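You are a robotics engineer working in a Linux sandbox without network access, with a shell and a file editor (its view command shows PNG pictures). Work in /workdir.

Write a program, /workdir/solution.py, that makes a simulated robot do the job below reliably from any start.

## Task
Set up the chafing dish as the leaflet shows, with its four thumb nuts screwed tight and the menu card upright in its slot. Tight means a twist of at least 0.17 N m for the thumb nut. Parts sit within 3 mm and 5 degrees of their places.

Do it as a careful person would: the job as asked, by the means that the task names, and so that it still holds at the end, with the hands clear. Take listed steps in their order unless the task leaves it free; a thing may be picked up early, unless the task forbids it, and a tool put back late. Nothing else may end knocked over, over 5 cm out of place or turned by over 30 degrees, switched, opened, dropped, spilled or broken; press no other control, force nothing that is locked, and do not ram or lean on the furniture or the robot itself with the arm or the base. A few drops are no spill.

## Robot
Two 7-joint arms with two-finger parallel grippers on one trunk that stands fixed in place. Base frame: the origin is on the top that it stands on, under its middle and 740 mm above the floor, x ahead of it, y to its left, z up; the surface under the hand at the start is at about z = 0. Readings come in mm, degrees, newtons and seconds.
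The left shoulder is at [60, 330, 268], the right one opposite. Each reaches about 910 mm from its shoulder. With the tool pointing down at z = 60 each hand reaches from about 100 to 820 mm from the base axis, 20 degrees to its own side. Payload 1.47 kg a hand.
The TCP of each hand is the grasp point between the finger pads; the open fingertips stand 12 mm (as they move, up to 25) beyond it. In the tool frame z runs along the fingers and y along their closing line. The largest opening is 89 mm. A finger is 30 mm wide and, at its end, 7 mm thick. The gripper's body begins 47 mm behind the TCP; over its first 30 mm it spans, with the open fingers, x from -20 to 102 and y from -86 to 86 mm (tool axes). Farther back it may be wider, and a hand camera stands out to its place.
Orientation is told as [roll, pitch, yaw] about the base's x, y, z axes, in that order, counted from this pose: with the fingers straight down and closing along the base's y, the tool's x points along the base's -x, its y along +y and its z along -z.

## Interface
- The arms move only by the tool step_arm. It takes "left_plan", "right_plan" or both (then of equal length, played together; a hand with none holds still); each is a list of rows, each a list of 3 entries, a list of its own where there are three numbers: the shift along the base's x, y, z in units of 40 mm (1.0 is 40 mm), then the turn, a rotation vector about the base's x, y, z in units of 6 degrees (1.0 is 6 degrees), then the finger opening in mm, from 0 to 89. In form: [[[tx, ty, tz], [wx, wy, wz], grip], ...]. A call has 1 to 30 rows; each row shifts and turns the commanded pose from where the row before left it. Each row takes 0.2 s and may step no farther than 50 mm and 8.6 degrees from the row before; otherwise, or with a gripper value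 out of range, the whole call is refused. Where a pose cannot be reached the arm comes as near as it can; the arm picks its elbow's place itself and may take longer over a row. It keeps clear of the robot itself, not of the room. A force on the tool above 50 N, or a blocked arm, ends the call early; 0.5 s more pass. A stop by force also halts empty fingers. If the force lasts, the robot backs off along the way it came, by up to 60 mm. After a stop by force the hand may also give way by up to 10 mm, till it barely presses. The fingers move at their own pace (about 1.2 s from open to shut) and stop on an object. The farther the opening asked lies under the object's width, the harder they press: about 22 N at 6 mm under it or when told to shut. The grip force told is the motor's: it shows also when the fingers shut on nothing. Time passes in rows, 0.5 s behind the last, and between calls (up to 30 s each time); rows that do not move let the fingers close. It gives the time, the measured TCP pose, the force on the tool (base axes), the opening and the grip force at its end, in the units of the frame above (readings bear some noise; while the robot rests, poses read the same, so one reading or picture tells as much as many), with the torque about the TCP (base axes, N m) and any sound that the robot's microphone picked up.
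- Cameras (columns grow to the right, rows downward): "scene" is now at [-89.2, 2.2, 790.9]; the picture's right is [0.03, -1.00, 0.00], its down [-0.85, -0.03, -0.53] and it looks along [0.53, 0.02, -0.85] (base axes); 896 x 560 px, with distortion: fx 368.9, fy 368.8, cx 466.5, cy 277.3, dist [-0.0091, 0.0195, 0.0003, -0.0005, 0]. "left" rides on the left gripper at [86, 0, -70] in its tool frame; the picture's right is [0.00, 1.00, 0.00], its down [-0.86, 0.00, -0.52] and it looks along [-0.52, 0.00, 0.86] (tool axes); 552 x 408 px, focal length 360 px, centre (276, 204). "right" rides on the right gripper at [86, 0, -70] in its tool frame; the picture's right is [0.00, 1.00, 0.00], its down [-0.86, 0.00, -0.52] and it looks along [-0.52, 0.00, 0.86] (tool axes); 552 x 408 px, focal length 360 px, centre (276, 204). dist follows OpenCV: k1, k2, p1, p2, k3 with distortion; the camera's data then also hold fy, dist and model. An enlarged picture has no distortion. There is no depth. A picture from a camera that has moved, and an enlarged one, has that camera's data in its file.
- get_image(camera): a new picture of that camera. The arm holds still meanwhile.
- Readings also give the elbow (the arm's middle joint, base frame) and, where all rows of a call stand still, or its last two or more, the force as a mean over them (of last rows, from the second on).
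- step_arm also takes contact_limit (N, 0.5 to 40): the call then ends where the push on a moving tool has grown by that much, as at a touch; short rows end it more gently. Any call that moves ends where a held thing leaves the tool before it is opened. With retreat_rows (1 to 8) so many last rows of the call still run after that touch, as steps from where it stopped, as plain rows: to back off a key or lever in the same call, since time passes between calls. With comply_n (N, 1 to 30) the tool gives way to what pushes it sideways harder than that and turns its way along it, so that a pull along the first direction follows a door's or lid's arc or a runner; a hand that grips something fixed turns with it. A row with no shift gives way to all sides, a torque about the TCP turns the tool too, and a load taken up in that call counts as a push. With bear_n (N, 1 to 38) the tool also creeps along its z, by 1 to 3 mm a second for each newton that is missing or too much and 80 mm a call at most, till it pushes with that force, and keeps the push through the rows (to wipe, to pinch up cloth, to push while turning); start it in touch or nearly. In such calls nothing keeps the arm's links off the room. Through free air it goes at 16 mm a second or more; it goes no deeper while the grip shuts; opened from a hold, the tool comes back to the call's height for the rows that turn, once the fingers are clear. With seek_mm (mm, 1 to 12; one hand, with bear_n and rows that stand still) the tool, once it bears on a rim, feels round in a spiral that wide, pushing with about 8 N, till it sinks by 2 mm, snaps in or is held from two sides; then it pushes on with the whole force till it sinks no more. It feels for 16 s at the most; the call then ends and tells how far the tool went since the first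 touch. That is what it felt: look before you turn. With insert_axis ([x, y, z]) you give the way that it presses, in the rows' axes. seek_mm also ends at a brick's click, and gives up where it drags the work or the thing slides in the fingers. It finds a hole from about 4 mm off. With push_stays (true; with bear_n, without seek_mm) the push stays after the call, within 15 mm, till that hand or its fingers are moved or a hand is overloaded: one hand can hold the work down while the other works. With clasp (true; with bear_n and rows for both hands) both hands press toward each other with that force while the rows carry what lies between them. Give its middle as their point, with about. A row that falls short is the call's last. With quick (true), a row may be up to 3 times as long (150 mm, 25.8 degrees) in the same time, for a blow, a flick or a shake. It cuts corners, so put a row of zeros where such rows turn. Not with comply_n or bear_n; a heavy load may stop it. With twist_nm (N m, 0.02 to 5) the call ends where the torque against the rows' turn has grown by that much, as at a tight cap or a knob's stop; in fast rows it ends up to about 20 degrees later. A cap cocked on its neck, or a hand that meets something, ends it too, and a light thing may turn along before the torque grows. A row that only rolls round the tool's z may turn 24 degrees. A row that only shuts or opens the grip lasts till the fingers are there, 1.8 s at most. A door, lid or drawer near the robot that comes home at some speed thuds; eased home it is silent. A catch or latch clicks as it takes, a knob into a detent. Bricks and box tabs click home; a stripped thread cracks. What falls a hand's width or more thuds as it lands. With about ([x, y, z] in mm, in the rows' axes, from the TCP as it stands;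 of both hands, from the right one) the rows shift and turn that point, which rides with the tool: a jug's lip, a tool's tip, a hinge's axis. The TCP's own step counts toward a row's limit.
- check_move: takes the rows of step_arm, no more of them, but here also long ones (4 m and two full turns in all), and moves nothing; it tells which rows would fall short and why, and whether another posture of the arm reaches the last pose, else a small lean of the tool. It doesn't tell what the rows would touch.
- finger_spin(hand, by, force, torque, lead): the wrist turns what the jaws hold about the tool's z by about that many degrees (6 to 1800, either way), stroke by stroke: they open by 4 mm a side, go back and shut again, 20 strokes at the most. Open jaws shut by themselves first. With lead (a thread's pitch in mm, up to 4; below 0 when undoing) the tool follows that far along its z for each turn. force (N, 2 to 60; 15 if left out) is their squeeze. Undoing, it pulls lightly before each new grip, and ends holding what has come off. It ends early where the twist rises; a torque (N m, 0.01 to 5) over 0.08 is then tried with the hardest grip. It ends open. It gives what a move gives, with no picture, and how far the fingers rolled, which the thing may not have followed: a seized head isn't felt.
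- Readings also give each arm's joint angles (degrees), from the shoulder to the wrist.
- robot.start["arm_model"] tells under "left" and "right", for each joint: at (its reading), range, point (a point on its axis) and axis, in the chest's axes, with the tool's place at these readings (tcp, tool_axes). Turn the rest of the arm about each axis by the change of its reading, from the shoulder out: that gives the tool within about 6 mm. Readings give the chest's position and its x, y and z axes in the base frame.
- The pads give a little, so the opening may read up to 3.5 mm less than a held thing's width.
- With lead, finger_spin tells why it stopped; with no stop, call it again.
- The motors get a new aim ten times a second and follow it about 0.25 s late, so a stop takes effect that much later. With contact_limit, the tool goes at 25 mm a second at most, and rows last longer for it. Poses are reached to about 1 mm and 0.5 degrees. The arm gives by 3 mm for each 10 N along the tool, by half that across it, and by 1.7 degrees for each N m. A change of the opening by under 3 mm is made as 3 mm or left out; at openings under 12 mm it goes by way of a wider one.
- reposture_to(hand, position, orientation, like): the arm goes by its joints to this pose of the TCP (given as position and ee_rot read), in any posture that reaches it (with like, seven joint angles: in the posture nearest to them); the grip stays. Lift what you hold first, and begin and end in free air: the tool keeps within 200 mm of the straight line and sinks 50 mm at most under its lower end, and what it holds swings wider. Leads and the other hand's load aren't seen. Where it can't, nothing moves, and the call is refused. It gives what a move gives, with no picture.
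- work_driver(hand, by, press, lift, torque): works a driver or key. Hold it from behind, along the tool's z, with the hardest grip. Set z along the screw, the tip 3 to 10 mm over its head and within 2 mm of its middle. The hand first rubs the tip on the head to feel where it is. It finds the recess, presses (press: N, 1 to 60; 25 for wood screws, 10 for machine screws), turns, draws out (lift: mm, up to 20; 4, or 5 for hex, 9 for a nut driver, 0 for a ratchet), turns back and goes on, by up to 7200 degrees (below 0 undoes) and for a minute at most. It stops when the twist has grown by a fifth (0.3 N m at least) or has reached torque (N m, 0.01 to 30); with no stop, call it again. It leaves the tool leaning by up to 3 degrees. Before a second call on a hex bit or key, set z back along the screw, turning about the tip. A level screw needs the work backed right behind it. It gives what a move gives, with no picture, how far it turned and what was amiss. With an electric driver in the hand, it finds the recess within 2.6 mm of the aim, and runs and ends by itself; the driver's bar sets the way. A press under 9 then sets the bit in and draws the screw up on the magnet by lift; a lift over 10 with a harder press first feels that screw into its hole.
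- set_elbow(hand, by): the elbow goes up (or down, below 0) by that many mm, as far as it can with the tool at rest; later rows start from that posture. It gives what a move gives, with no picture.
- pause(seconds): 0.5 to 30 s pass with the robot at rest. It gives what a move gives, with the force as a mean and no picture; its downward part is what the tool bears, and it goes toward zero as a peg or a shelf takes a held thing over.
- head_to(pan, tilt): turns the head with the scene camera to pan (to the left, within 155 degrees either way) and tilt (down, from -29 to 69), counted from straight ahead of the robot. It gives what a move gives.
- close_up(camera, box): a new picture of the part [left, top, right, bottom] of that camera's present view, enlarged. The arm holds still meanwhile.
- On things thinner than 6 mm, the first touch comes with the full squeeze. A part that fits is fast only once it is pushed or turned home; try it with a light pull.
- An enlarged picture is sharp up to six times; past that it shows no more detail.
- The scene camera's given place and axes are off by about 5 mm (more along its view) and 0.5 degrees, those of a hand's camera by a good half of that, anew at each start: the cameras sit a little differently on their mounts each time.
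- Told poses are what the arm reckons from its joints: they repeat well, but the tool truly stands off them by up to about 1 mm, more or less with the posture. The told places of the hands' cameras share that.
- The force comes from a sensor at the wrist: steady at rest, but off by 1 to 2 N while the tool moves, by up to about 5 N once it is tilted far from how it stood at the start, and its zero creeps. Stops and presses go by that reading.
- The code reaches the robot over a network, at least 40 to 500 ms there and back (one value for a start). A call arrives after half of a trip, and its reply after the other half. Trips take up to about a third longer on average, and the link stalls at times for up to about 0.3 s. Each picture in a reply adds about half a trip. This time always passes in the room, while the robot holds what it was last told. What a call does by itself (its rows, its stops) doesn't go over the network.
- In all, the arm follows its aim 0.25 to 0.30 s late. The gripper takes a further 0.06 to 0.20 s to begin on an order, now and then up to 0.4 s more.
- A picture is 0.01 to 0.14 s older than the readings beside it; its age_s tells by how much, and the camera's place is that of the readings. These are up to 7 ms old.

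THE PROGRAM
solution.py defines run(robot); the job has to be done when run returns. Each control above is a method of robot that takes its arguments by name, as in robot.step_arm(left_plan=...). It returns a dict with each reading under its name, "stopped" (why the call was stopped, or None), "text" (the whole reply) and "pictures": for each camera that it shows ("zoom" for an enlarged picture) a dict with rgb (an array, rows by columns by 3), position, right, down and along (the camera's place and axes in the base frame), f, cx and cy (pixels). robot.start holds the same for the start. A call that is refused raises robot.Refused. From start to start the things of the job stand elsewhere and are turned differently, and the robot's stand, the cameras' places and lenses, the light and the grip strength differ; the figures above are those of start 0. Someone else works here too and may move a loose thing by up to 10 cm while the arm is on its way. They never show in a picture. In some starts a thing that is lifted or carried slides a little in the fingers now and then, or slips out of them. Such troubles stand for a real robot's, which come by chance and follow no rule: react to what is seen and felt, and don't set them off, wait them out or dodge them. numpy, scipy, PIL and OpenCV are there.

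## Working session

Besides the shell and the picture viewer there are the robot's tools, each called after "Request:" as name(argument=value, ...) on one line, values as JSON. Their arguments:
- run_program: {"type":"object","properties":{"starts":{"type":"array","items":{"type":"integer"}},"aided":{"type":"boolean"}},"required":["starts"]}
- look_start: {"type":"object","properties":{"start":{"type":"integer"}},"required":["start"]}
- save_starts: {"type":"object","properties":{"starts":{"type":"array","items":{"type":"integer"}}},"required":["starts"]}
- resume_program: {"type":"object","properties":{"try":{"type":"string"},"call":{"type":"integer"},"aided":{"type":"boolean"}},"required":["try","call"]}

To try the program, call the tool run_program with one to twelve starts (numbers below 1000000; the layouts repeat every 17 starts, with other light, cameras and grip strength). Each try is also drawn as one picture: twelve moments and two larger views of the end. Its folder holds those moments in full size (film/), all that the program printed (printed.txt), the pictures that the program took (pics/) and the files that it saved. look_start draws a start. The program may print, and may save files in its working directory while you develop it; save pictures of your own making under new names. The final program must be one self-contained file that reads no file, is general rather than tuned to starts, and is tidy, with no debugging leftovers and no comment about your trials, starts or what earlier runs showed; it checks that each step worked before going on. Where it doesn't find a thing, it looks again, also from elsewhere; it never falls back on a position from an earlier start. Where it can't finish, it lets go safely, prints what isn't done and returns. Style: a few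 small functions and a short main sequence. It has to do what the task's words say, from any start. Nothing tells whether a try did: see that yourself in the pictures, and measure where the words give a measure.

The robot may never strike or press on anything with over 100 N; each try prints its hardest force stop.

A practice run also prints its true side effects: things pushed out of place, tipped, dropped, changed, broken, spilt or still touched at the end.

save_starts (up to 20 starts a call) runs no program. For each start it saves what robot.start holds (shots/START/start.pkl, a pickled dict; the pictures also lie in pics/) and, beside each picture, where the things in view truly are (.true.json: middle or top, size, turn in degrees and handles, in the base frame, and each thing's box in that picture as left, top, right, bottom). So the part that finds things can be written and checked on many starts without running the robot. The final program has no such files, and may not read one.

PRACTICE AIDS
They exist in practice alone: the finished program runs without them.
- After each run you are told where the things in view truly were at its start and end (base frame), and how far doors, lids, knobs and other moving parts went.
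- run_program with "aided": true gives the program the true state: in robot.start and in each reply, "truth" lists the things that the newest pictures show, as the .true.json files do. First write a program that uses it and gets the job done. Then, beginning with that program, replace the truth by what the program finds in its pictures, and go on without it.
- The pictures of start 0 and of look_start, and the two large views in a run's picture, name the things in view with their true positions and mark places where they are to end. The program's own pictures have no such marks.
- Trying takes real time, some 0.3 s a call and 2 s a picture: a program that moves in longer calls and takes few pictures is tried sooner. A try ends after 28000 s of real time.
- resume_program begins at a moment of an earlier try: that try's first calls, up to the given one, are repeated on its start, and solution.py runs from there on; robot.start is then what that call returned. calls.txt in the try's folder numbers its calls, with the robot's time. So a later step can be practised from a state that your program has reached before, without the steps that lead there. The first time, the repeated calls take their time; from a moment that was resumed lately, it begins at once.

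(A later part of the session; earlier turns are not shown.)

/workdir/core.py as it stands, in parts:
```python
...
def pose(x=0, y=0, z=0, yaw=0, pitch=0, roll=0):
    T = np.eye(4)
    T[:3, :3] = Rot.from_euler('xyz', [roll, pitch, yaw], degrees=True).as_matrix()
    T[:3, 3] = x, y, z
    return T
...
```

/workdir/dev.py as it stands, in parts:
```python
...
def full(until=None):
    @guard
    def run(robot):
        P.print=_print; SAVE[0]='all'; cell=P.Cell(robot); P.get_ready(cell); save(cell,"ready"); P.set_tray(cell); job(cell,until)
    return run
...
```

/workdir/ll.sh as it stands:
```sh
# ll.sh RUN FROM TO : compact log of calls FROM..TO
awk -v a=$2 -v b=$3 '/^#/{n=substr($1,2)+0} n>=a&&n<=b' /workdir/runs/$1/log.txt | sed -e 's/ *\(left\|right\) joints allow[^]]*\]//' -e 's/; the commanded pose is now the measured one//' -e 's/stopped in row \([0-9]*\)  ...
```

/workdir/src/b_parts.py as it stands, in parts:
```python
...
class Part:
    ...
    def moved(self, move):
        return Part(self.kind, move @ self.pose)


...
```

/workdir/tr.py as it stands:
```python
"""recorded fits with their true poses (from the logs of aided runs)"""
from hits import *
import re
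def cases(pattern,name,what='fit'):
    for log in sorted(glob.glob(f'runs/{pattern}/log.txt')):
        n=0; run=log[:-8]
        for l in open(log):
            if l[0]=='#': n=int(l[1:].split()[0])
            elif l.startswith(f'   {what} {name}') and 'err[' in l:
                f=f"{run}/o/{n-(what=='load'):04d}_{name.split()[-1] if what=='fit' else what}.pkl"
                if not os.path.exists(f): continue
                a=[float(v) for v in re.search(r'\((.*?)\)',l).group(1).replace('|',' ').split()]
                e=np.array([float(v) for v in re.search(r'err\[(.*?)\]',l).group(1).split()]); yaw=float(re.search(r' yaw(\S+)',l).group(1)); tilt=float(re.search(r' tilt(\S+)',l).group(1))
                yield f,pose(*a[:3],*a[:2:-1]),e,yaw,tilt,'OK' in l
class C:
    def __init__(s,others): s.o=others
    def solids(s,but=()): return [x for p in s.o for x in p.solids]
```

View /workdir/v/a.png

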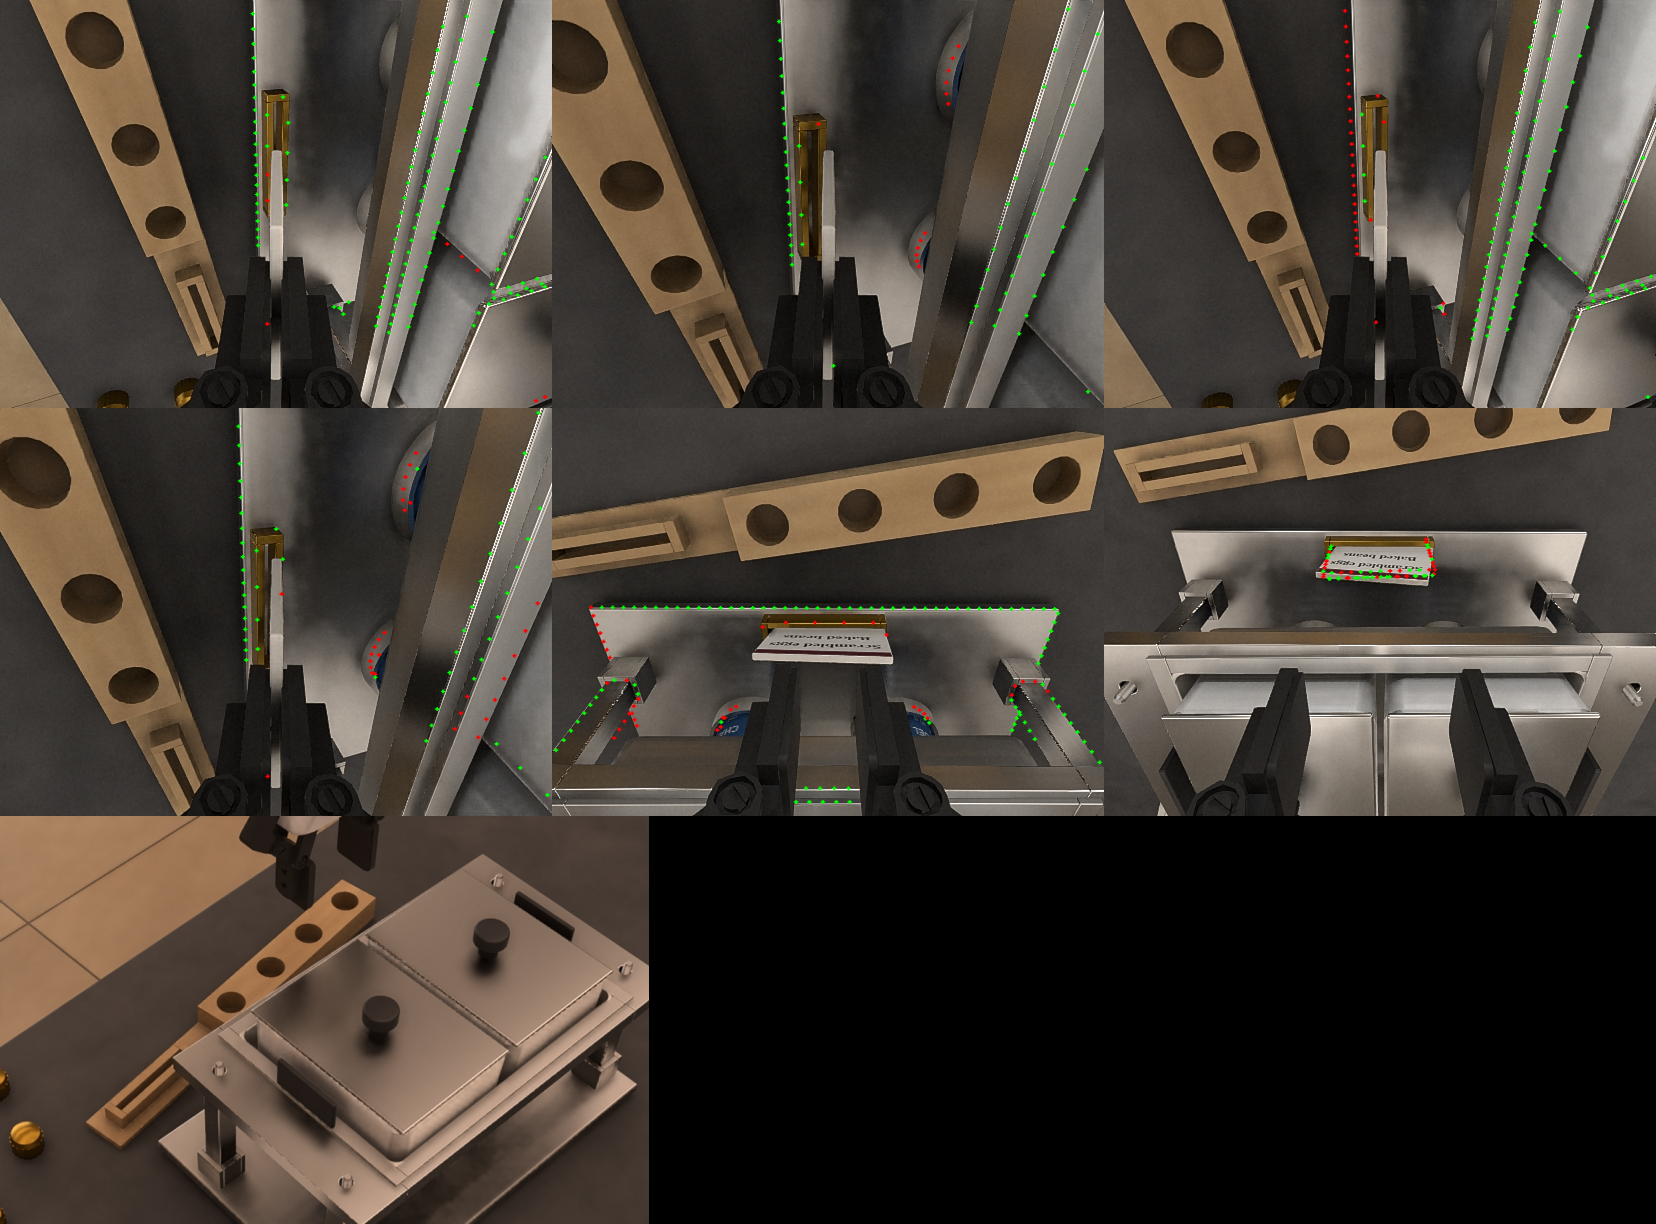

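```bash
cd /workdir && for k in "fuel can" leg "pan frame" "thumb nut" "water pan" "food dish" "dish lid" "menu card"; do echo -n "$k: "; grep -h -B1 "== DONE $k" runs/02[3-7]*/log.txt | grep "fit $k" | grep -o 'q[0-9.]* n[0-9]*' | sort | sed 's/q0//; s/ n/\//' | head -24 | tr '\n' ' '; echo; done; grep -h -B1 "== DONE \(food\|dish\|water\)" runs/02[5-7]*/log.txt | grep fit | sed -e 's/(.*) d/d/' -e 's/\] \[[^]]*\]/]/' -e 's/  */ /g' | cut -c6-90 | sort | head -40
```

```text
fuel can: .46/139 .49/139 .50/142 .52/64 .54/142 .55/141 .55/70 .56/141 .56/144 .56/52 .57/71 .58/136 .58/71 .60/142 .61/144 .61/67 .61/72 .62/68 .63/141 .63/75 .63/75 .64/142 .64/72 .64/74 
leg: .56/123 .60/123 .61/122 .61/132 .63/122 .64/134 .66/124 .66/125 .67/123 .67/123 .69/124 .70/122 .71/124 .73/67 .74/124 .75/125 .75/127 .75/64 .76/124 .76/125 .76/133 .76/133 .76/64 .77/64 
pan frame: .70/308 .76/426 .76/426 .78/226 .79/127 .79/225 .84/137 .85/291 .89/127 
thumb nut: .46/32 .46/32 .49/32 .49/32 .49/32 .49/32 .51/32 .54/32 .54/32 .54/32 .57/32 .57/32 
water pan: .70/112 .73/195 .80/141 .86/309 .88/354 .90/123 .90/348 .91/277 
food dish: .54/100 .63/72 .65/80 .67/102 .68/179 .69/122 .74/230 .75/103 .75/177 .77/72 .83/215 .86/177 .86/193 .87/220 .92/210 .93/232 
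dish lid: .68/91 .74/180 .74/184 .75/184 .75/184 .77/182 .78/180 .78/184 .79/182 .79/184 .80/184 .80/91 .80/92 .89/76 .89/92 .92/92 
menu card: .51/58 .92/56 .92/56 .93/56 .95/56 .95/56 
dish lid 1 OK q0.68 n91 d [ 1.48 -1.28 -0.08] err[-0.2 -1. -1.6] yaw0.7 tilt0 0.0s
dish lid 1 OK q0.74 n180 d [0.61 0.79 1.05] err[ 0.6 0.2 -0.5] yaw0.3 tilt0 0.0s
dish lid 1 OK q0.74 n184 d [0.97 0.2 0.27] err[-0.2 1.2 0.3] yaw-0.4 tilt0 0.0s
dish lid 1 OK q0.75 n184 d [ 1.25 -0.37 0.79] err[ 0.5 -0.3 -0.7] yaw0.1 tilt0 0.0s
dish lid 1 OK q0.75 n184 d [1.08 0.05 0.23] err[-0.4 1.3 0.2] yaw-0.2 tilt0 0.0s
dish lid 1 OK q0.77 n182 d [ 0.76 -0.36 0.38] err[ 1.2 -0.3 0.4] yaw0.1 tilt0 0.0s
dish lid 1 OK q0.78 n180 d [0.53 1.3 0.21] err[-0.1 1.6 0.2] yaw-0.5 tilt0 0.0s
dish lid 1 OK q0.78 n184 d [ 0.34 -0.62 0.29] err[ 0.1 -0.4 0.3] yaw0.1 tilt0 0.0s
dish lid 1 OK q0.79 n182 d [1.31 0.98 0.39] err[0.7 1.7 0.4] yaw0.2 tilt0 0.0s
dish lid 1 OK q0.79 n184 d [ 0.57 -0.55 0.39] err[0.5 0.2 0.4] yaw-0.6 tilt0 0.0s
dish lid 1 OK q0.80 n184 d [ 0.04 -0.19 -0.12] err[-1.5 0.7 -0.1] yaw-0.2 tilt0 0.0s
dish lid 1 OK q0.80 n91 d [-0.06 0.65 -0.06] err[ 0.7 1.1 -1.6] yaw0.2 tilt0 0.0s
dish lid 1 OK q0.89 n76 d [-0.88 -0.51 0.36] err[-1.2 -0.7 -1.1] yaw-0.1 tilt0 0.0s
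dish lid 1 OK q0.89 n92 d [1.35 0.94 0.06] err[ 0.3 1.1 -1.4] yaw0.1 tilt0 0.0s
food dish 1 OK q0.54 n100 d [ 2.13 -0.59 0.35] err[-0.8 0.6 -0.6] yaw-0.2 tilt0 0.1s
food dish 1 OK q0.63 n72 d [ 0.81 -0.55 0.3 ] err[ 0.7 0.7 -0.7] yaw1.0 tilt0 0.0s
food dish 1 OK q0.65 n80 d [ 1.01 -1.81 0.1 ] err[ 6.9 4.2 -0.9] yaw0.1 tilt0 0.0s
food dish 1 OK q0.67 n102 d [-0.18 0.1 0.52] err[ 0.8 1.1 -0.5] yaw0.2 tilt0 0.0s
food dish 1 OK q0.68 n179 d [-0.04 -0.16 0.19] err[0.8 1.4 0.2] yaw0.2 tilt0 0.0s
food dish 1 OK q0.69 n122 d [-0.44 -1.03 0.59] err[-0.1 0.9 0.6] yaw0.9 tilt0 0.0s
food dish 1 OK q0.74 n230 d [0.32 0.51 0.97] err[ 0.4 0.4 -0. ] yaw-0.1 tilt0 0.1s
food dish 1 OK q0.75 n103 d [ 0.23 -0.01 0.55] err[ 1. -0.9 -0.4] yaw0.4 tilt0 0.0s
food dish 1 OK q0.75 n177 d [2.02 0.18 1.18] err[1.1 0.2 0.2] yaw-0.2 tilt0 0.0s
food dish 1 OK q0.77 n72 d [0.33 1.58 0.31] err[-0.4 1.7 -0.7] yaw-0.1 tilt0 0.0s
food dish 1 OK q0.83 n215 d [ 0.27 -1.26 0.58] err[-1.2 0.4 0.6] yaw-0.1 tilt0 0.0s
food dish 1 OK q0.86 n177 d [-0.5 0.63 0.2 ] err[-0.5 1.2 0.2] yaw0.5 tilt0 0.0s
food dish 1 OK q0.86 n193 d [1.58 0.75 0.73] err[ 1.5 -0.2 0.7] yaw-0.3 tilt0 0.0s
food dish 1 OK q0.87 n220 d [0.33 0.34 0.35] err[0.1 0.3 0.4] yaw-0.4 tilt0 0.0s
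food dish 1 OK q0.92 n210 d [ 1.08 -0.8 0.58] err[ 0.4 -0.2 0.6] yaw-0.3 tilt0 0.0s
food dish 1 OK q0.93 n232 d [ 0.12 -0.15 1.39] err[ 0.6 -0.2 1.4] yaw0.0 tilt0 0.0s
water pan 1 OK q0.70 n112 d [ 0.24 -0.21 0.2 ] err[1.1 0.5 0.2] yaw-0.0 tilt0 0.0s
water pan 1 OK q0.73 n195 d [1.33 1.04 0.35] err[-0.7 0.8 0.3] yaw-0.6 tilt0 0.1s
water pan 1 OK q0.80 n141 d [-0.06 -0.44 0.52] err[-0.9 -0.3 0.5] yaw-0.2 tilt0 0.0s
water pan 1 OK q0.86 n309 d [1.17 0.84 0.52] err[-0.8 0.9 0.5] yaw-0.2 tilt0 0.0s
water pan 1 OK q0.88 n354 d [0.26 0.15 0.76] err[ 0.5 -1. 0.8] yaw0.1 tilt0 0.0s
water pan 1 OK q0.90 n123 d [-0.31 -0.2 -0.66] err[-1.1 0.9 -0.7] yaw0.5 tilt0 0.0s
water pan 1 OK q0.90 n348 d [1.16 1.31 1.27] err[1. 0.2 1.3] yaw-0.4 tilt0 0.0s
water pan 1 OK q0.91 n277 d [ 0.38 1.03 -0.1 ] err[ 0.6 1.3 -0.1] yaw-0.4 tilt0 0.0s
```

```bash
cd /workdir && W=175 sh ll.sh 027_start18 512 552 | grep -v '^#[0-9]* pic [a-z]*$' | sed -e 's/; the commanded.*//' -e 's/ gap [0-9.]* [0-9.]*//' | grep -v ' rep '; cat runs/027_start18/*.txt | grep -i -m3 "tru" | cut -c1-100; ls runs/027_start18 runs/026_start56
```

```text
 fit burner tray 10 OK q0.76 n42 (522.2 111.7 0.0|0.0 0.0 88.9) d [ 0.05 0.5 -0. ] [-0. 0. 0.07] err[1.2 0.5 0. ] yaw-0.1 tilt0
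 load food dish OK q0.61 n28 q0.83 n89 (521.0 56.2 214.2|-0.6 -1.7 -90.9) d [-0.3 -1.5 2.7] [-1.8 0.6 0.1] err[-1.6 -0.8 4.2] yaw0.1 tilt2 vs2
#518 l=3x[ -0.2 0.7 -47.1 1.7 -0.7 -0.1] g0 contact_limit=8  -> t800.1 [477.8 11.9 235.5] [-2.0 0.4 178.8] F [-0.2 0.1 -3.1]
 fit burner tray 10 OK q0.76 n55 (522.2 111.9 0.0|0.0 0.0 89.0) d [0. 0.1 0. ] [-0. 0. 0.01] err[1.2 0.7 0. ] yaw-0.0 tilt0
 load food dish OK q0.66 n29 q0.80 n92 (521.0 59.9 170.0|0.2 0.2 -90.9) d [-0.6 0.8 1.1] [ 0.3 -0.1 0.1] err[-3.1 -0.2 5. ] yaw0.1 tilt1 vs0
#522 l=1x[ 0.8 -0.7 -13.8 -0.2 0.2 -0.1] g0 contact_limit=8  -> t802.5 [478.5 11.6 221.9] [-2.0 0.4 178.7] F [0.1 0.0 -3.0]
#523 l=1x[-0.1 -0.3 0. 0. 0. 0. ] g0  -> t803.6 [478.4 11.6 222.0] [-1.8 0.2 178.7] F [0.1 0.0 -3.3]
#524 l=26x[ 0. 0. -77.2 0. 0. 0. ] g0 contact_limit=6  -> t809.3 [478.2 10.7 155.5] [-2.0 0.1 178.8] F [-0.4 0.2 -1.8] STOP25 touch
#525 l=1x[ 0.4 0.5 -1.8 -0.2 -0.1 -0.1] g0 contact_limit=8  -> t810.3 [478.4 10.8 155.4] [-1.8 0.1 178.7] F [-1.5 -1.0 1.6]
#526 l=1x[0.2 0.3 0. 0. 0. 0. ] g0  -> t811.2 [478.4 11.0 155.4] [-1.8 0.1 178.6] F [-1.2 -1.7 2.6]
#527 l=1x[0.1 0.2 0. 0. 0. 0. ] g0  -> t812.2 [478.7 11.3 155.7] [-1.8 0.1 178.6] F [-2.0 -2.0 3.0]
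#528 l=4x[ 0. 0. -10.8 0. 0. 0. ] g0 contact_limit=6  -> t813.6 [478.7 11.6 155.6] [-2.0 0.3 178.6] F [-1.9 0.1 -0.5] STOP3 touch
#529 l=1x[0 0 0 0 0 0] g13  -> t815.2 [479.4 12.3 155.8] [-1.5 0.3 178.7] F [0.7 1.5 0.6]
#530 l=4x[-0. -0.7 25. 0. 0. 0. ] g13  -> t817.5 [479.3 11.1 179.5] [-1.5 0.3 178.7] F [-0.4 -0.1 0.0]
#531 l=4x[ 0. 0. 75. 0. 0. 0.] g50  -> t819.1 [479.1 11.2 254.7] [-1.5 0.3 178.7] F [-0.3 0.0 -0.2]
 fit burner tray 10 OK q0.86 n143 (521.9 111.6 0.0|0.0 0.0 89.0) d [-0.26 -0.24 -0. ] [ 0. -0. 0.08] err[0.9 0.4 0. ] yaw0.0 tilt0
 fit food dish 1 OK q0.91 n176 (524.8 59.2 86.1|-0.0 -0.1 -91.3) d [3.13 0.13 1.08] [-0.1 0.04 -0.31] err[0.9 0.3 1.1] yaw-0.3 tilt0
== PRINT Trying again: the food dish is not where it should be
 detect food dish [ 30 1050 -600 680] []
== PLACES food dish lost [525. 59. 118.] [[558 62 85] [432 549 10]] truth [((524.0 59.0 117.0) 89.0 0)]
== MAKE food dish [525. 59. 118.] 3 q1.01 [524.2 59.4 118.5] lean0 truth ((524.0 59.0 117.0) 89.0 0)
== PLAN food dish left 8 (49.0 -43.0 70.6|0.0 0.0 -90.0) [37. 10. 0. 99. -0. 70. 37.] 0.0
#546 l=1x[0 0 0 0 0 0] g70  -> t855.4 [480.2 9.8 256.2] [-0.3 -0.1 178.8] F [0.0 -0.2 0.0]
 fit food dish 1 OK q0.94 n86 (525.1 59.6 86.5|0.0 0.4 -91.0) d [ 0.92 0.06 -0. ] [-0. -0. 0.01] err[1.1 0.4 1.5] yaw0.0 tilt0
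#548 l=4x[ 1.1 0.9 -70.8 0.1 -0.1 0.2] g18  -> t857.3 [481.9 10.9 185.5] [-0.4 0.3 179.3] F [-0.4 -0.1 0.0]
 fit food dish 1 OK q0.76 n55 (524.0 59.1 86.5|0.0 0.4 -91.1) d [-1.12 -0.53 0. ] [ 0. 0. -0.14] err[-0. -0.1 1.5] yaw-0.1 tilt0
#550 l=2x[ -1.9 -0.4 -28.8 -0. 0.3 -0.4] g18 contact_limit=6  -> t859.2 [481.4 10.3 176.1] [-0.3 0.3 179.3] F [-1.0 0.6 1.6] STOP2 touch
== PRINT Trying again: the left hand was stopped: STOP2 touch
#551 l=1x[0 0 0 0 0 0] g27  -> t860.5 [481.4 10.3 175.9] [-0.4 0.3 179.3] F [-0.2 0.0 -0.1]
#552 l=4x[-0. -0.2 25. 0. 0. 0. ] g27  -> t862.1 [480.6 11.0 200.4] [-0.4 0.3 179.3] F [-0.2 -0.1 0.0]
== PLACES leg lost [710. 131.  66.] [] truth [((722.0, 113.0, 66.0), 95.0, 0), ((726.0, 63.0, 66.0),
== MAKE leg [710. 131.  66.] 3 q0.90 [721.7 112.4  65.9] lean0 truth ((722.0, 113.0, 66.0), 95.0, 0)
== PLACES leg lost [722.  78.  65.] [] truth [((726.0, 63.0, 66.0), 95.0, 0), ((730.0, 13.0, 66.0), 
runs/026_start56:
calls.txt
film.png
log.txt
o
printed.txt
s
solution.py

runs/027_start18:
calls.txt
film.png
log.txt
o
printed.txt
solution.py
```

```bash
cd /workdir && export OMP_NUM_THREADS=1 && cat > t2.py <<'E'
from tr import *
def check(part,pictures,axes,solids,zs=5):
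    best=dev._fit([part],pictures,np.full(6,0.1),solids=solids,reach=2)
    for sunk,roll,pitch in product([0],(0,-6,6),(0,-7,7,-16,16)):
        slip=axes@pose(0,0,-sunk,0,pitch,roll)@inv(axes)
        found=dev._fit([part.moved(slip)],pictures,[1.5,0.3,zs,3,6,2],axes,solids,8); found.move=found.move@slip
        best=max(best,found,key=QUALITY)
        if best.quality>.72: break
    return best
for name in ['water pan','food dish','dish lid','pan frame']:
  R=[]
  for f,T,e,yaw,tilt,ok in cases('02[5-7]*',name,'load'):
    d=rec(f); tray=[p for p in d['others'] if p.kind is TRAY][0]; stand=[tray]+[p for p in d['others'] if p.base and p.root is tray]
    part=d['parts'][0]; true=Part(part.kind,T).middle-e
    if norm(e)>9: continue
    s2=C(d['others']).solids(); sol=[s for p in d['others'] if p not in stand for s in p.solids]+[(a,h+4) for a,h in part.solids]
    hand,head=d['pics']; p0=head.pose.copy(); row=[]
    for ms in (None,[2,2,2,.15,.15,.15],[4,4,5,.3,.3,.3],[.01,.01,.01,.15,.15,.15]):
        head.pose=p0.copy()
        if ms: a=dev._fit(stand,[head],FIXED,solids=sol,reach=3,mount_spread=ms)
        b=check(part,[hand,head],d['k']['axes'],s2); x=part.moved(b.move).middle-true; row.append([norm(x[:2]),abs(x[2]),b.quality])
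    R.append(row)
  R=np.array(R); print(name,len(R)); print(' mean',R.mean(0).round(2).tolist()); print(' max',R.max(0)[:,:2].round(1).tolist())
E
python t2.py; grep -B3 -A1 "err\[ *6.9 *4.2" runs/02[5-7]*/log.txt | cut -c1-200
```

```text
water pan 10
 mean [[1.18, 1.96, 0.9], [1.14, 1.38, 0.92], [1.18, 0.95, 0.92], [1.11, 1.87, 0.93]]
 max [[2.0, 3.6], [1.9, 2.8], [2.0, 1.8], [2.0, 4.6]]
food dish 22
 mean [[1.08, 2.11, 0.8], [1.28, 1.33, 0.78], [1.32, 1.4, 0.77], [1.35, 1.53, 0.79]]
 max [[3.1, 5.0], [3.5, 4.2], [3.6, 4.3], [3.7, 4.5]]
dish lid 22
 mean [[0.87, 0.65, 0.82], [1.01, 0.48, 0.81], [1.04, 0.49, 0.82], [1.0, 0.4, 0.81]]
 max [[2.6, 1.8], [2.4, 1.3], [2.6, 1.2], [2.4, 1.0]]
pan frame 16
 mean [[1.06, 1.82, 0.78], [1.2, 1.95, 0.77], [1.26, 1.79, 0.77], [1.49, 2.06, 0.78]]
 max [[2.2, 4.4], [2.5, 3.4], [2.6, 3.2], [2.9, 3.4]]
runs/025_start41/log.txt-     t1451.9/2298 [473.2, -0.6, 255.3] [-1.6, 0.6, 46.9] F [0.3, 0.1, -0.4] M [-0.02, 0.06, 0.02] gap 50.0 0.0 left joints allow a turn about the tool's z of: [80.0, -270.0]
runs/025_start41/log.txt-#515 close_up camera=left box=[0, 0, 552, 408]
runs/025_start41/log.txt-   fit water pan 1 OK q0.86 n67 (525.1 -99.7 81.0|0.0 0.0 136.1) d [2.29 3.11 0.  ] [ 0.    0.   -0.06] err[ 3.1  3.3 -0. ] yaw-0.9 tilt0 0.0s
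runs/025_start41/log.txt:   fit food dish 1 OK q0.65 n80 (487.9 -64.8 84.1|-0.0 0.0 137.1) d [ 1.01 -1.81  0.1 ] [-0.01 -0.05  1.02] err[ 6.9  4.2 -0.9] yaw0.1 tilt0 0.0s
runs/025_start41/log.txt-== DONE food dish call 515 t 1451.9
```

```bash
cd /workdir && export OMP_NUM_THREADS=1; grep -h "\(fit\|load\) menu" runs/027_start{18,74,75}/log.txt | sed -e 's/(.*) d/d/' -e 's/\] \[[^]]*\]/]/' -e 's/  */ /g' | cut -c1-90; ls runs/027_start18/o | grep card | tr '\n' ' '; N=3 python hits.py $(ls runs/027_start18/o/06[5-8]*_card.pkl | head -6) > /dev/null
```

```text
 fit menu card 1 OK q0.35 n51 d [ 4.12 -9.92 0. ] err[-7.3 8.4 -0.5] yaw-0.1 tilt0 0.1s
 fit menu card 1 OK q0.44 n62 d [3.75 2.87 0. ] err[-3.5 11.3 -0.5] yaw-7.9 tilt0 0.1s
 fit menu card 1 OK q0.53 n59 d [ -0.56 -10.01 0. ] err[-4.1 1.2 -0.5] yaw-6.7 tilt0 0.1s
 fit menu card 1 OK q0.59 n58 d [ 3.71 0.22 -0. ] err[-0.4 1.5 -0.5] yaw-0.3 tilt0 0.1s
 fit menu card 1 OK q0.92 n72 d [0.51 0.47 0. ] err[-0.2 1.2 -0.3] yaw-0.5 tilt0 0.0s
 fit menu card 1 OK q0.71 n63 d [ 0.54 -6.53 -0. ] err[ 0.4 -5.3 -0.3] yaw-0.4 tilt0 0.1s
 fit menu card 1 OK q0.86 n70 d [-0.12 4.47 -0. ] err[ 0.2 -0.9 -0.3] yaw-0.4 tilt0 0.0s
 fit menu card 1 OK q0.71 n65 d [ 0.12 -5.38 -0. ] err[ 0.4 -6.2 -0.3] yaw-0.3 tilt0 0.1s
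 fit menu card 1 OK q0.95 n72 d [0.07 0.15 0. ] err[-0.6 0.8 -0.2] yaw-0.0 tilt0 0.0s
 fit menu card 1 OK q0.72 n66 d [-0.34 2.35 0. ] err[-1. 3.2 -0.2] yaw0.2 tilt0 0.1s
 fit menu card 1 OK q0.72 n68 d [-0.37 -1.14 0. ] err[-1.4 3. -0.2] yaw0.4 tilt0 0.0s
 load menu card OK q0.72 n70 q0.75 n29 d [ 0.9 -4.5 0.3] err[-0.3 -0.7 1.4] yaw0.5 tilt15 
 load menu card OK q0.93 n67 q0.00 n0 d [-0.8 2.1 -1. ] err[-0.3 0.8 0.6] yaw0.0 tilt16 vs
 fit menu card 1 OK q0.93 n56 d [-0.29 -0.89 0.1 ] err[ 0.4 0.1 -0.4] yaw0.1 tilt0 0.0s
 fit menu card 1 OK q0.86 n58 d [-0.38 -2.87 0. ] err[ 0.6 -1.1 -0.5] yaw0.2 tilt0 0.0s
 fit menu card 1 OK q0.86 n71 d [-0.67 0.67 0. ] err[-0.1 -0.4 -0.5] yaw0.1 tilt0 0.0s
 fit menu card 1 OK q0.86 n71 d [-0.37 0.44 0. ] err[-0.5 0. -0.5] yaw0.2 tilt0 0.0s
 load menu card OK q0.30 n72 q0.83 n45 d [-0.5 1.5 0.4] err[-0.7 1.4 1.3] yaw0.2 tilt19 vs
 load menu card OK q0.50 n72 q0.82 n14 d [ 0.5 -0.7 1. ] err[-0.9 1.2 1.5] yaw-0.4 tilt19 
 fit menu card 1 OK q0.95 n56 d [ 0.54 -1.08 0.1 ] err[-0.3 -0.4 -0.4] yaw0.3 tilt0 0.0s
 fit menu card 1 OK q0.86 n71 d [-1.21 -0.87 0. ] err[-0.2 0.9 -0.5] yaw-0.4 tilt0 0.0s
 fit menu card 1 OK q0.86 n71 d [-0.87 0.57 0. ] err[-1.1 1.4 -0.5] yaw-0.4 tilt0 0.0s
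 fit menu card 1 OK q0.86 n71 d [ 0.03 0.47 -0. ] err[-1.1 1.9 -0.5] yaw-0.1 tilt0 0.0s
 load menu card OK q0.50 n72 q0.87 n42 d [ 1.8 -0.7 1.8] err[-0.1 1.4 0.9] yaw-0.2 tilt19 
 load menu card OK q0.93 n72 q0.75 n13 d [-0.4 -0.1 -1. ] err[0.5 1.1 1.4] yaw0.0 tilt19 v
 fit menu card 1 OK q0.92 n56 d [-0.09 -0.22 0.14] err[-0.9 0. -0.4] yaw0.3 tilt0 0.0s
0658_card.pkl 0660_card.pkl 0662_card.pkl 0664_card.pkl 0682_card.pkl 0684_card.pkl 0686_card.pkl 0688_card.pkl 0706_card.pkl 0708_card.pkl 0711_card.pkl 0741_card.pkl 
```

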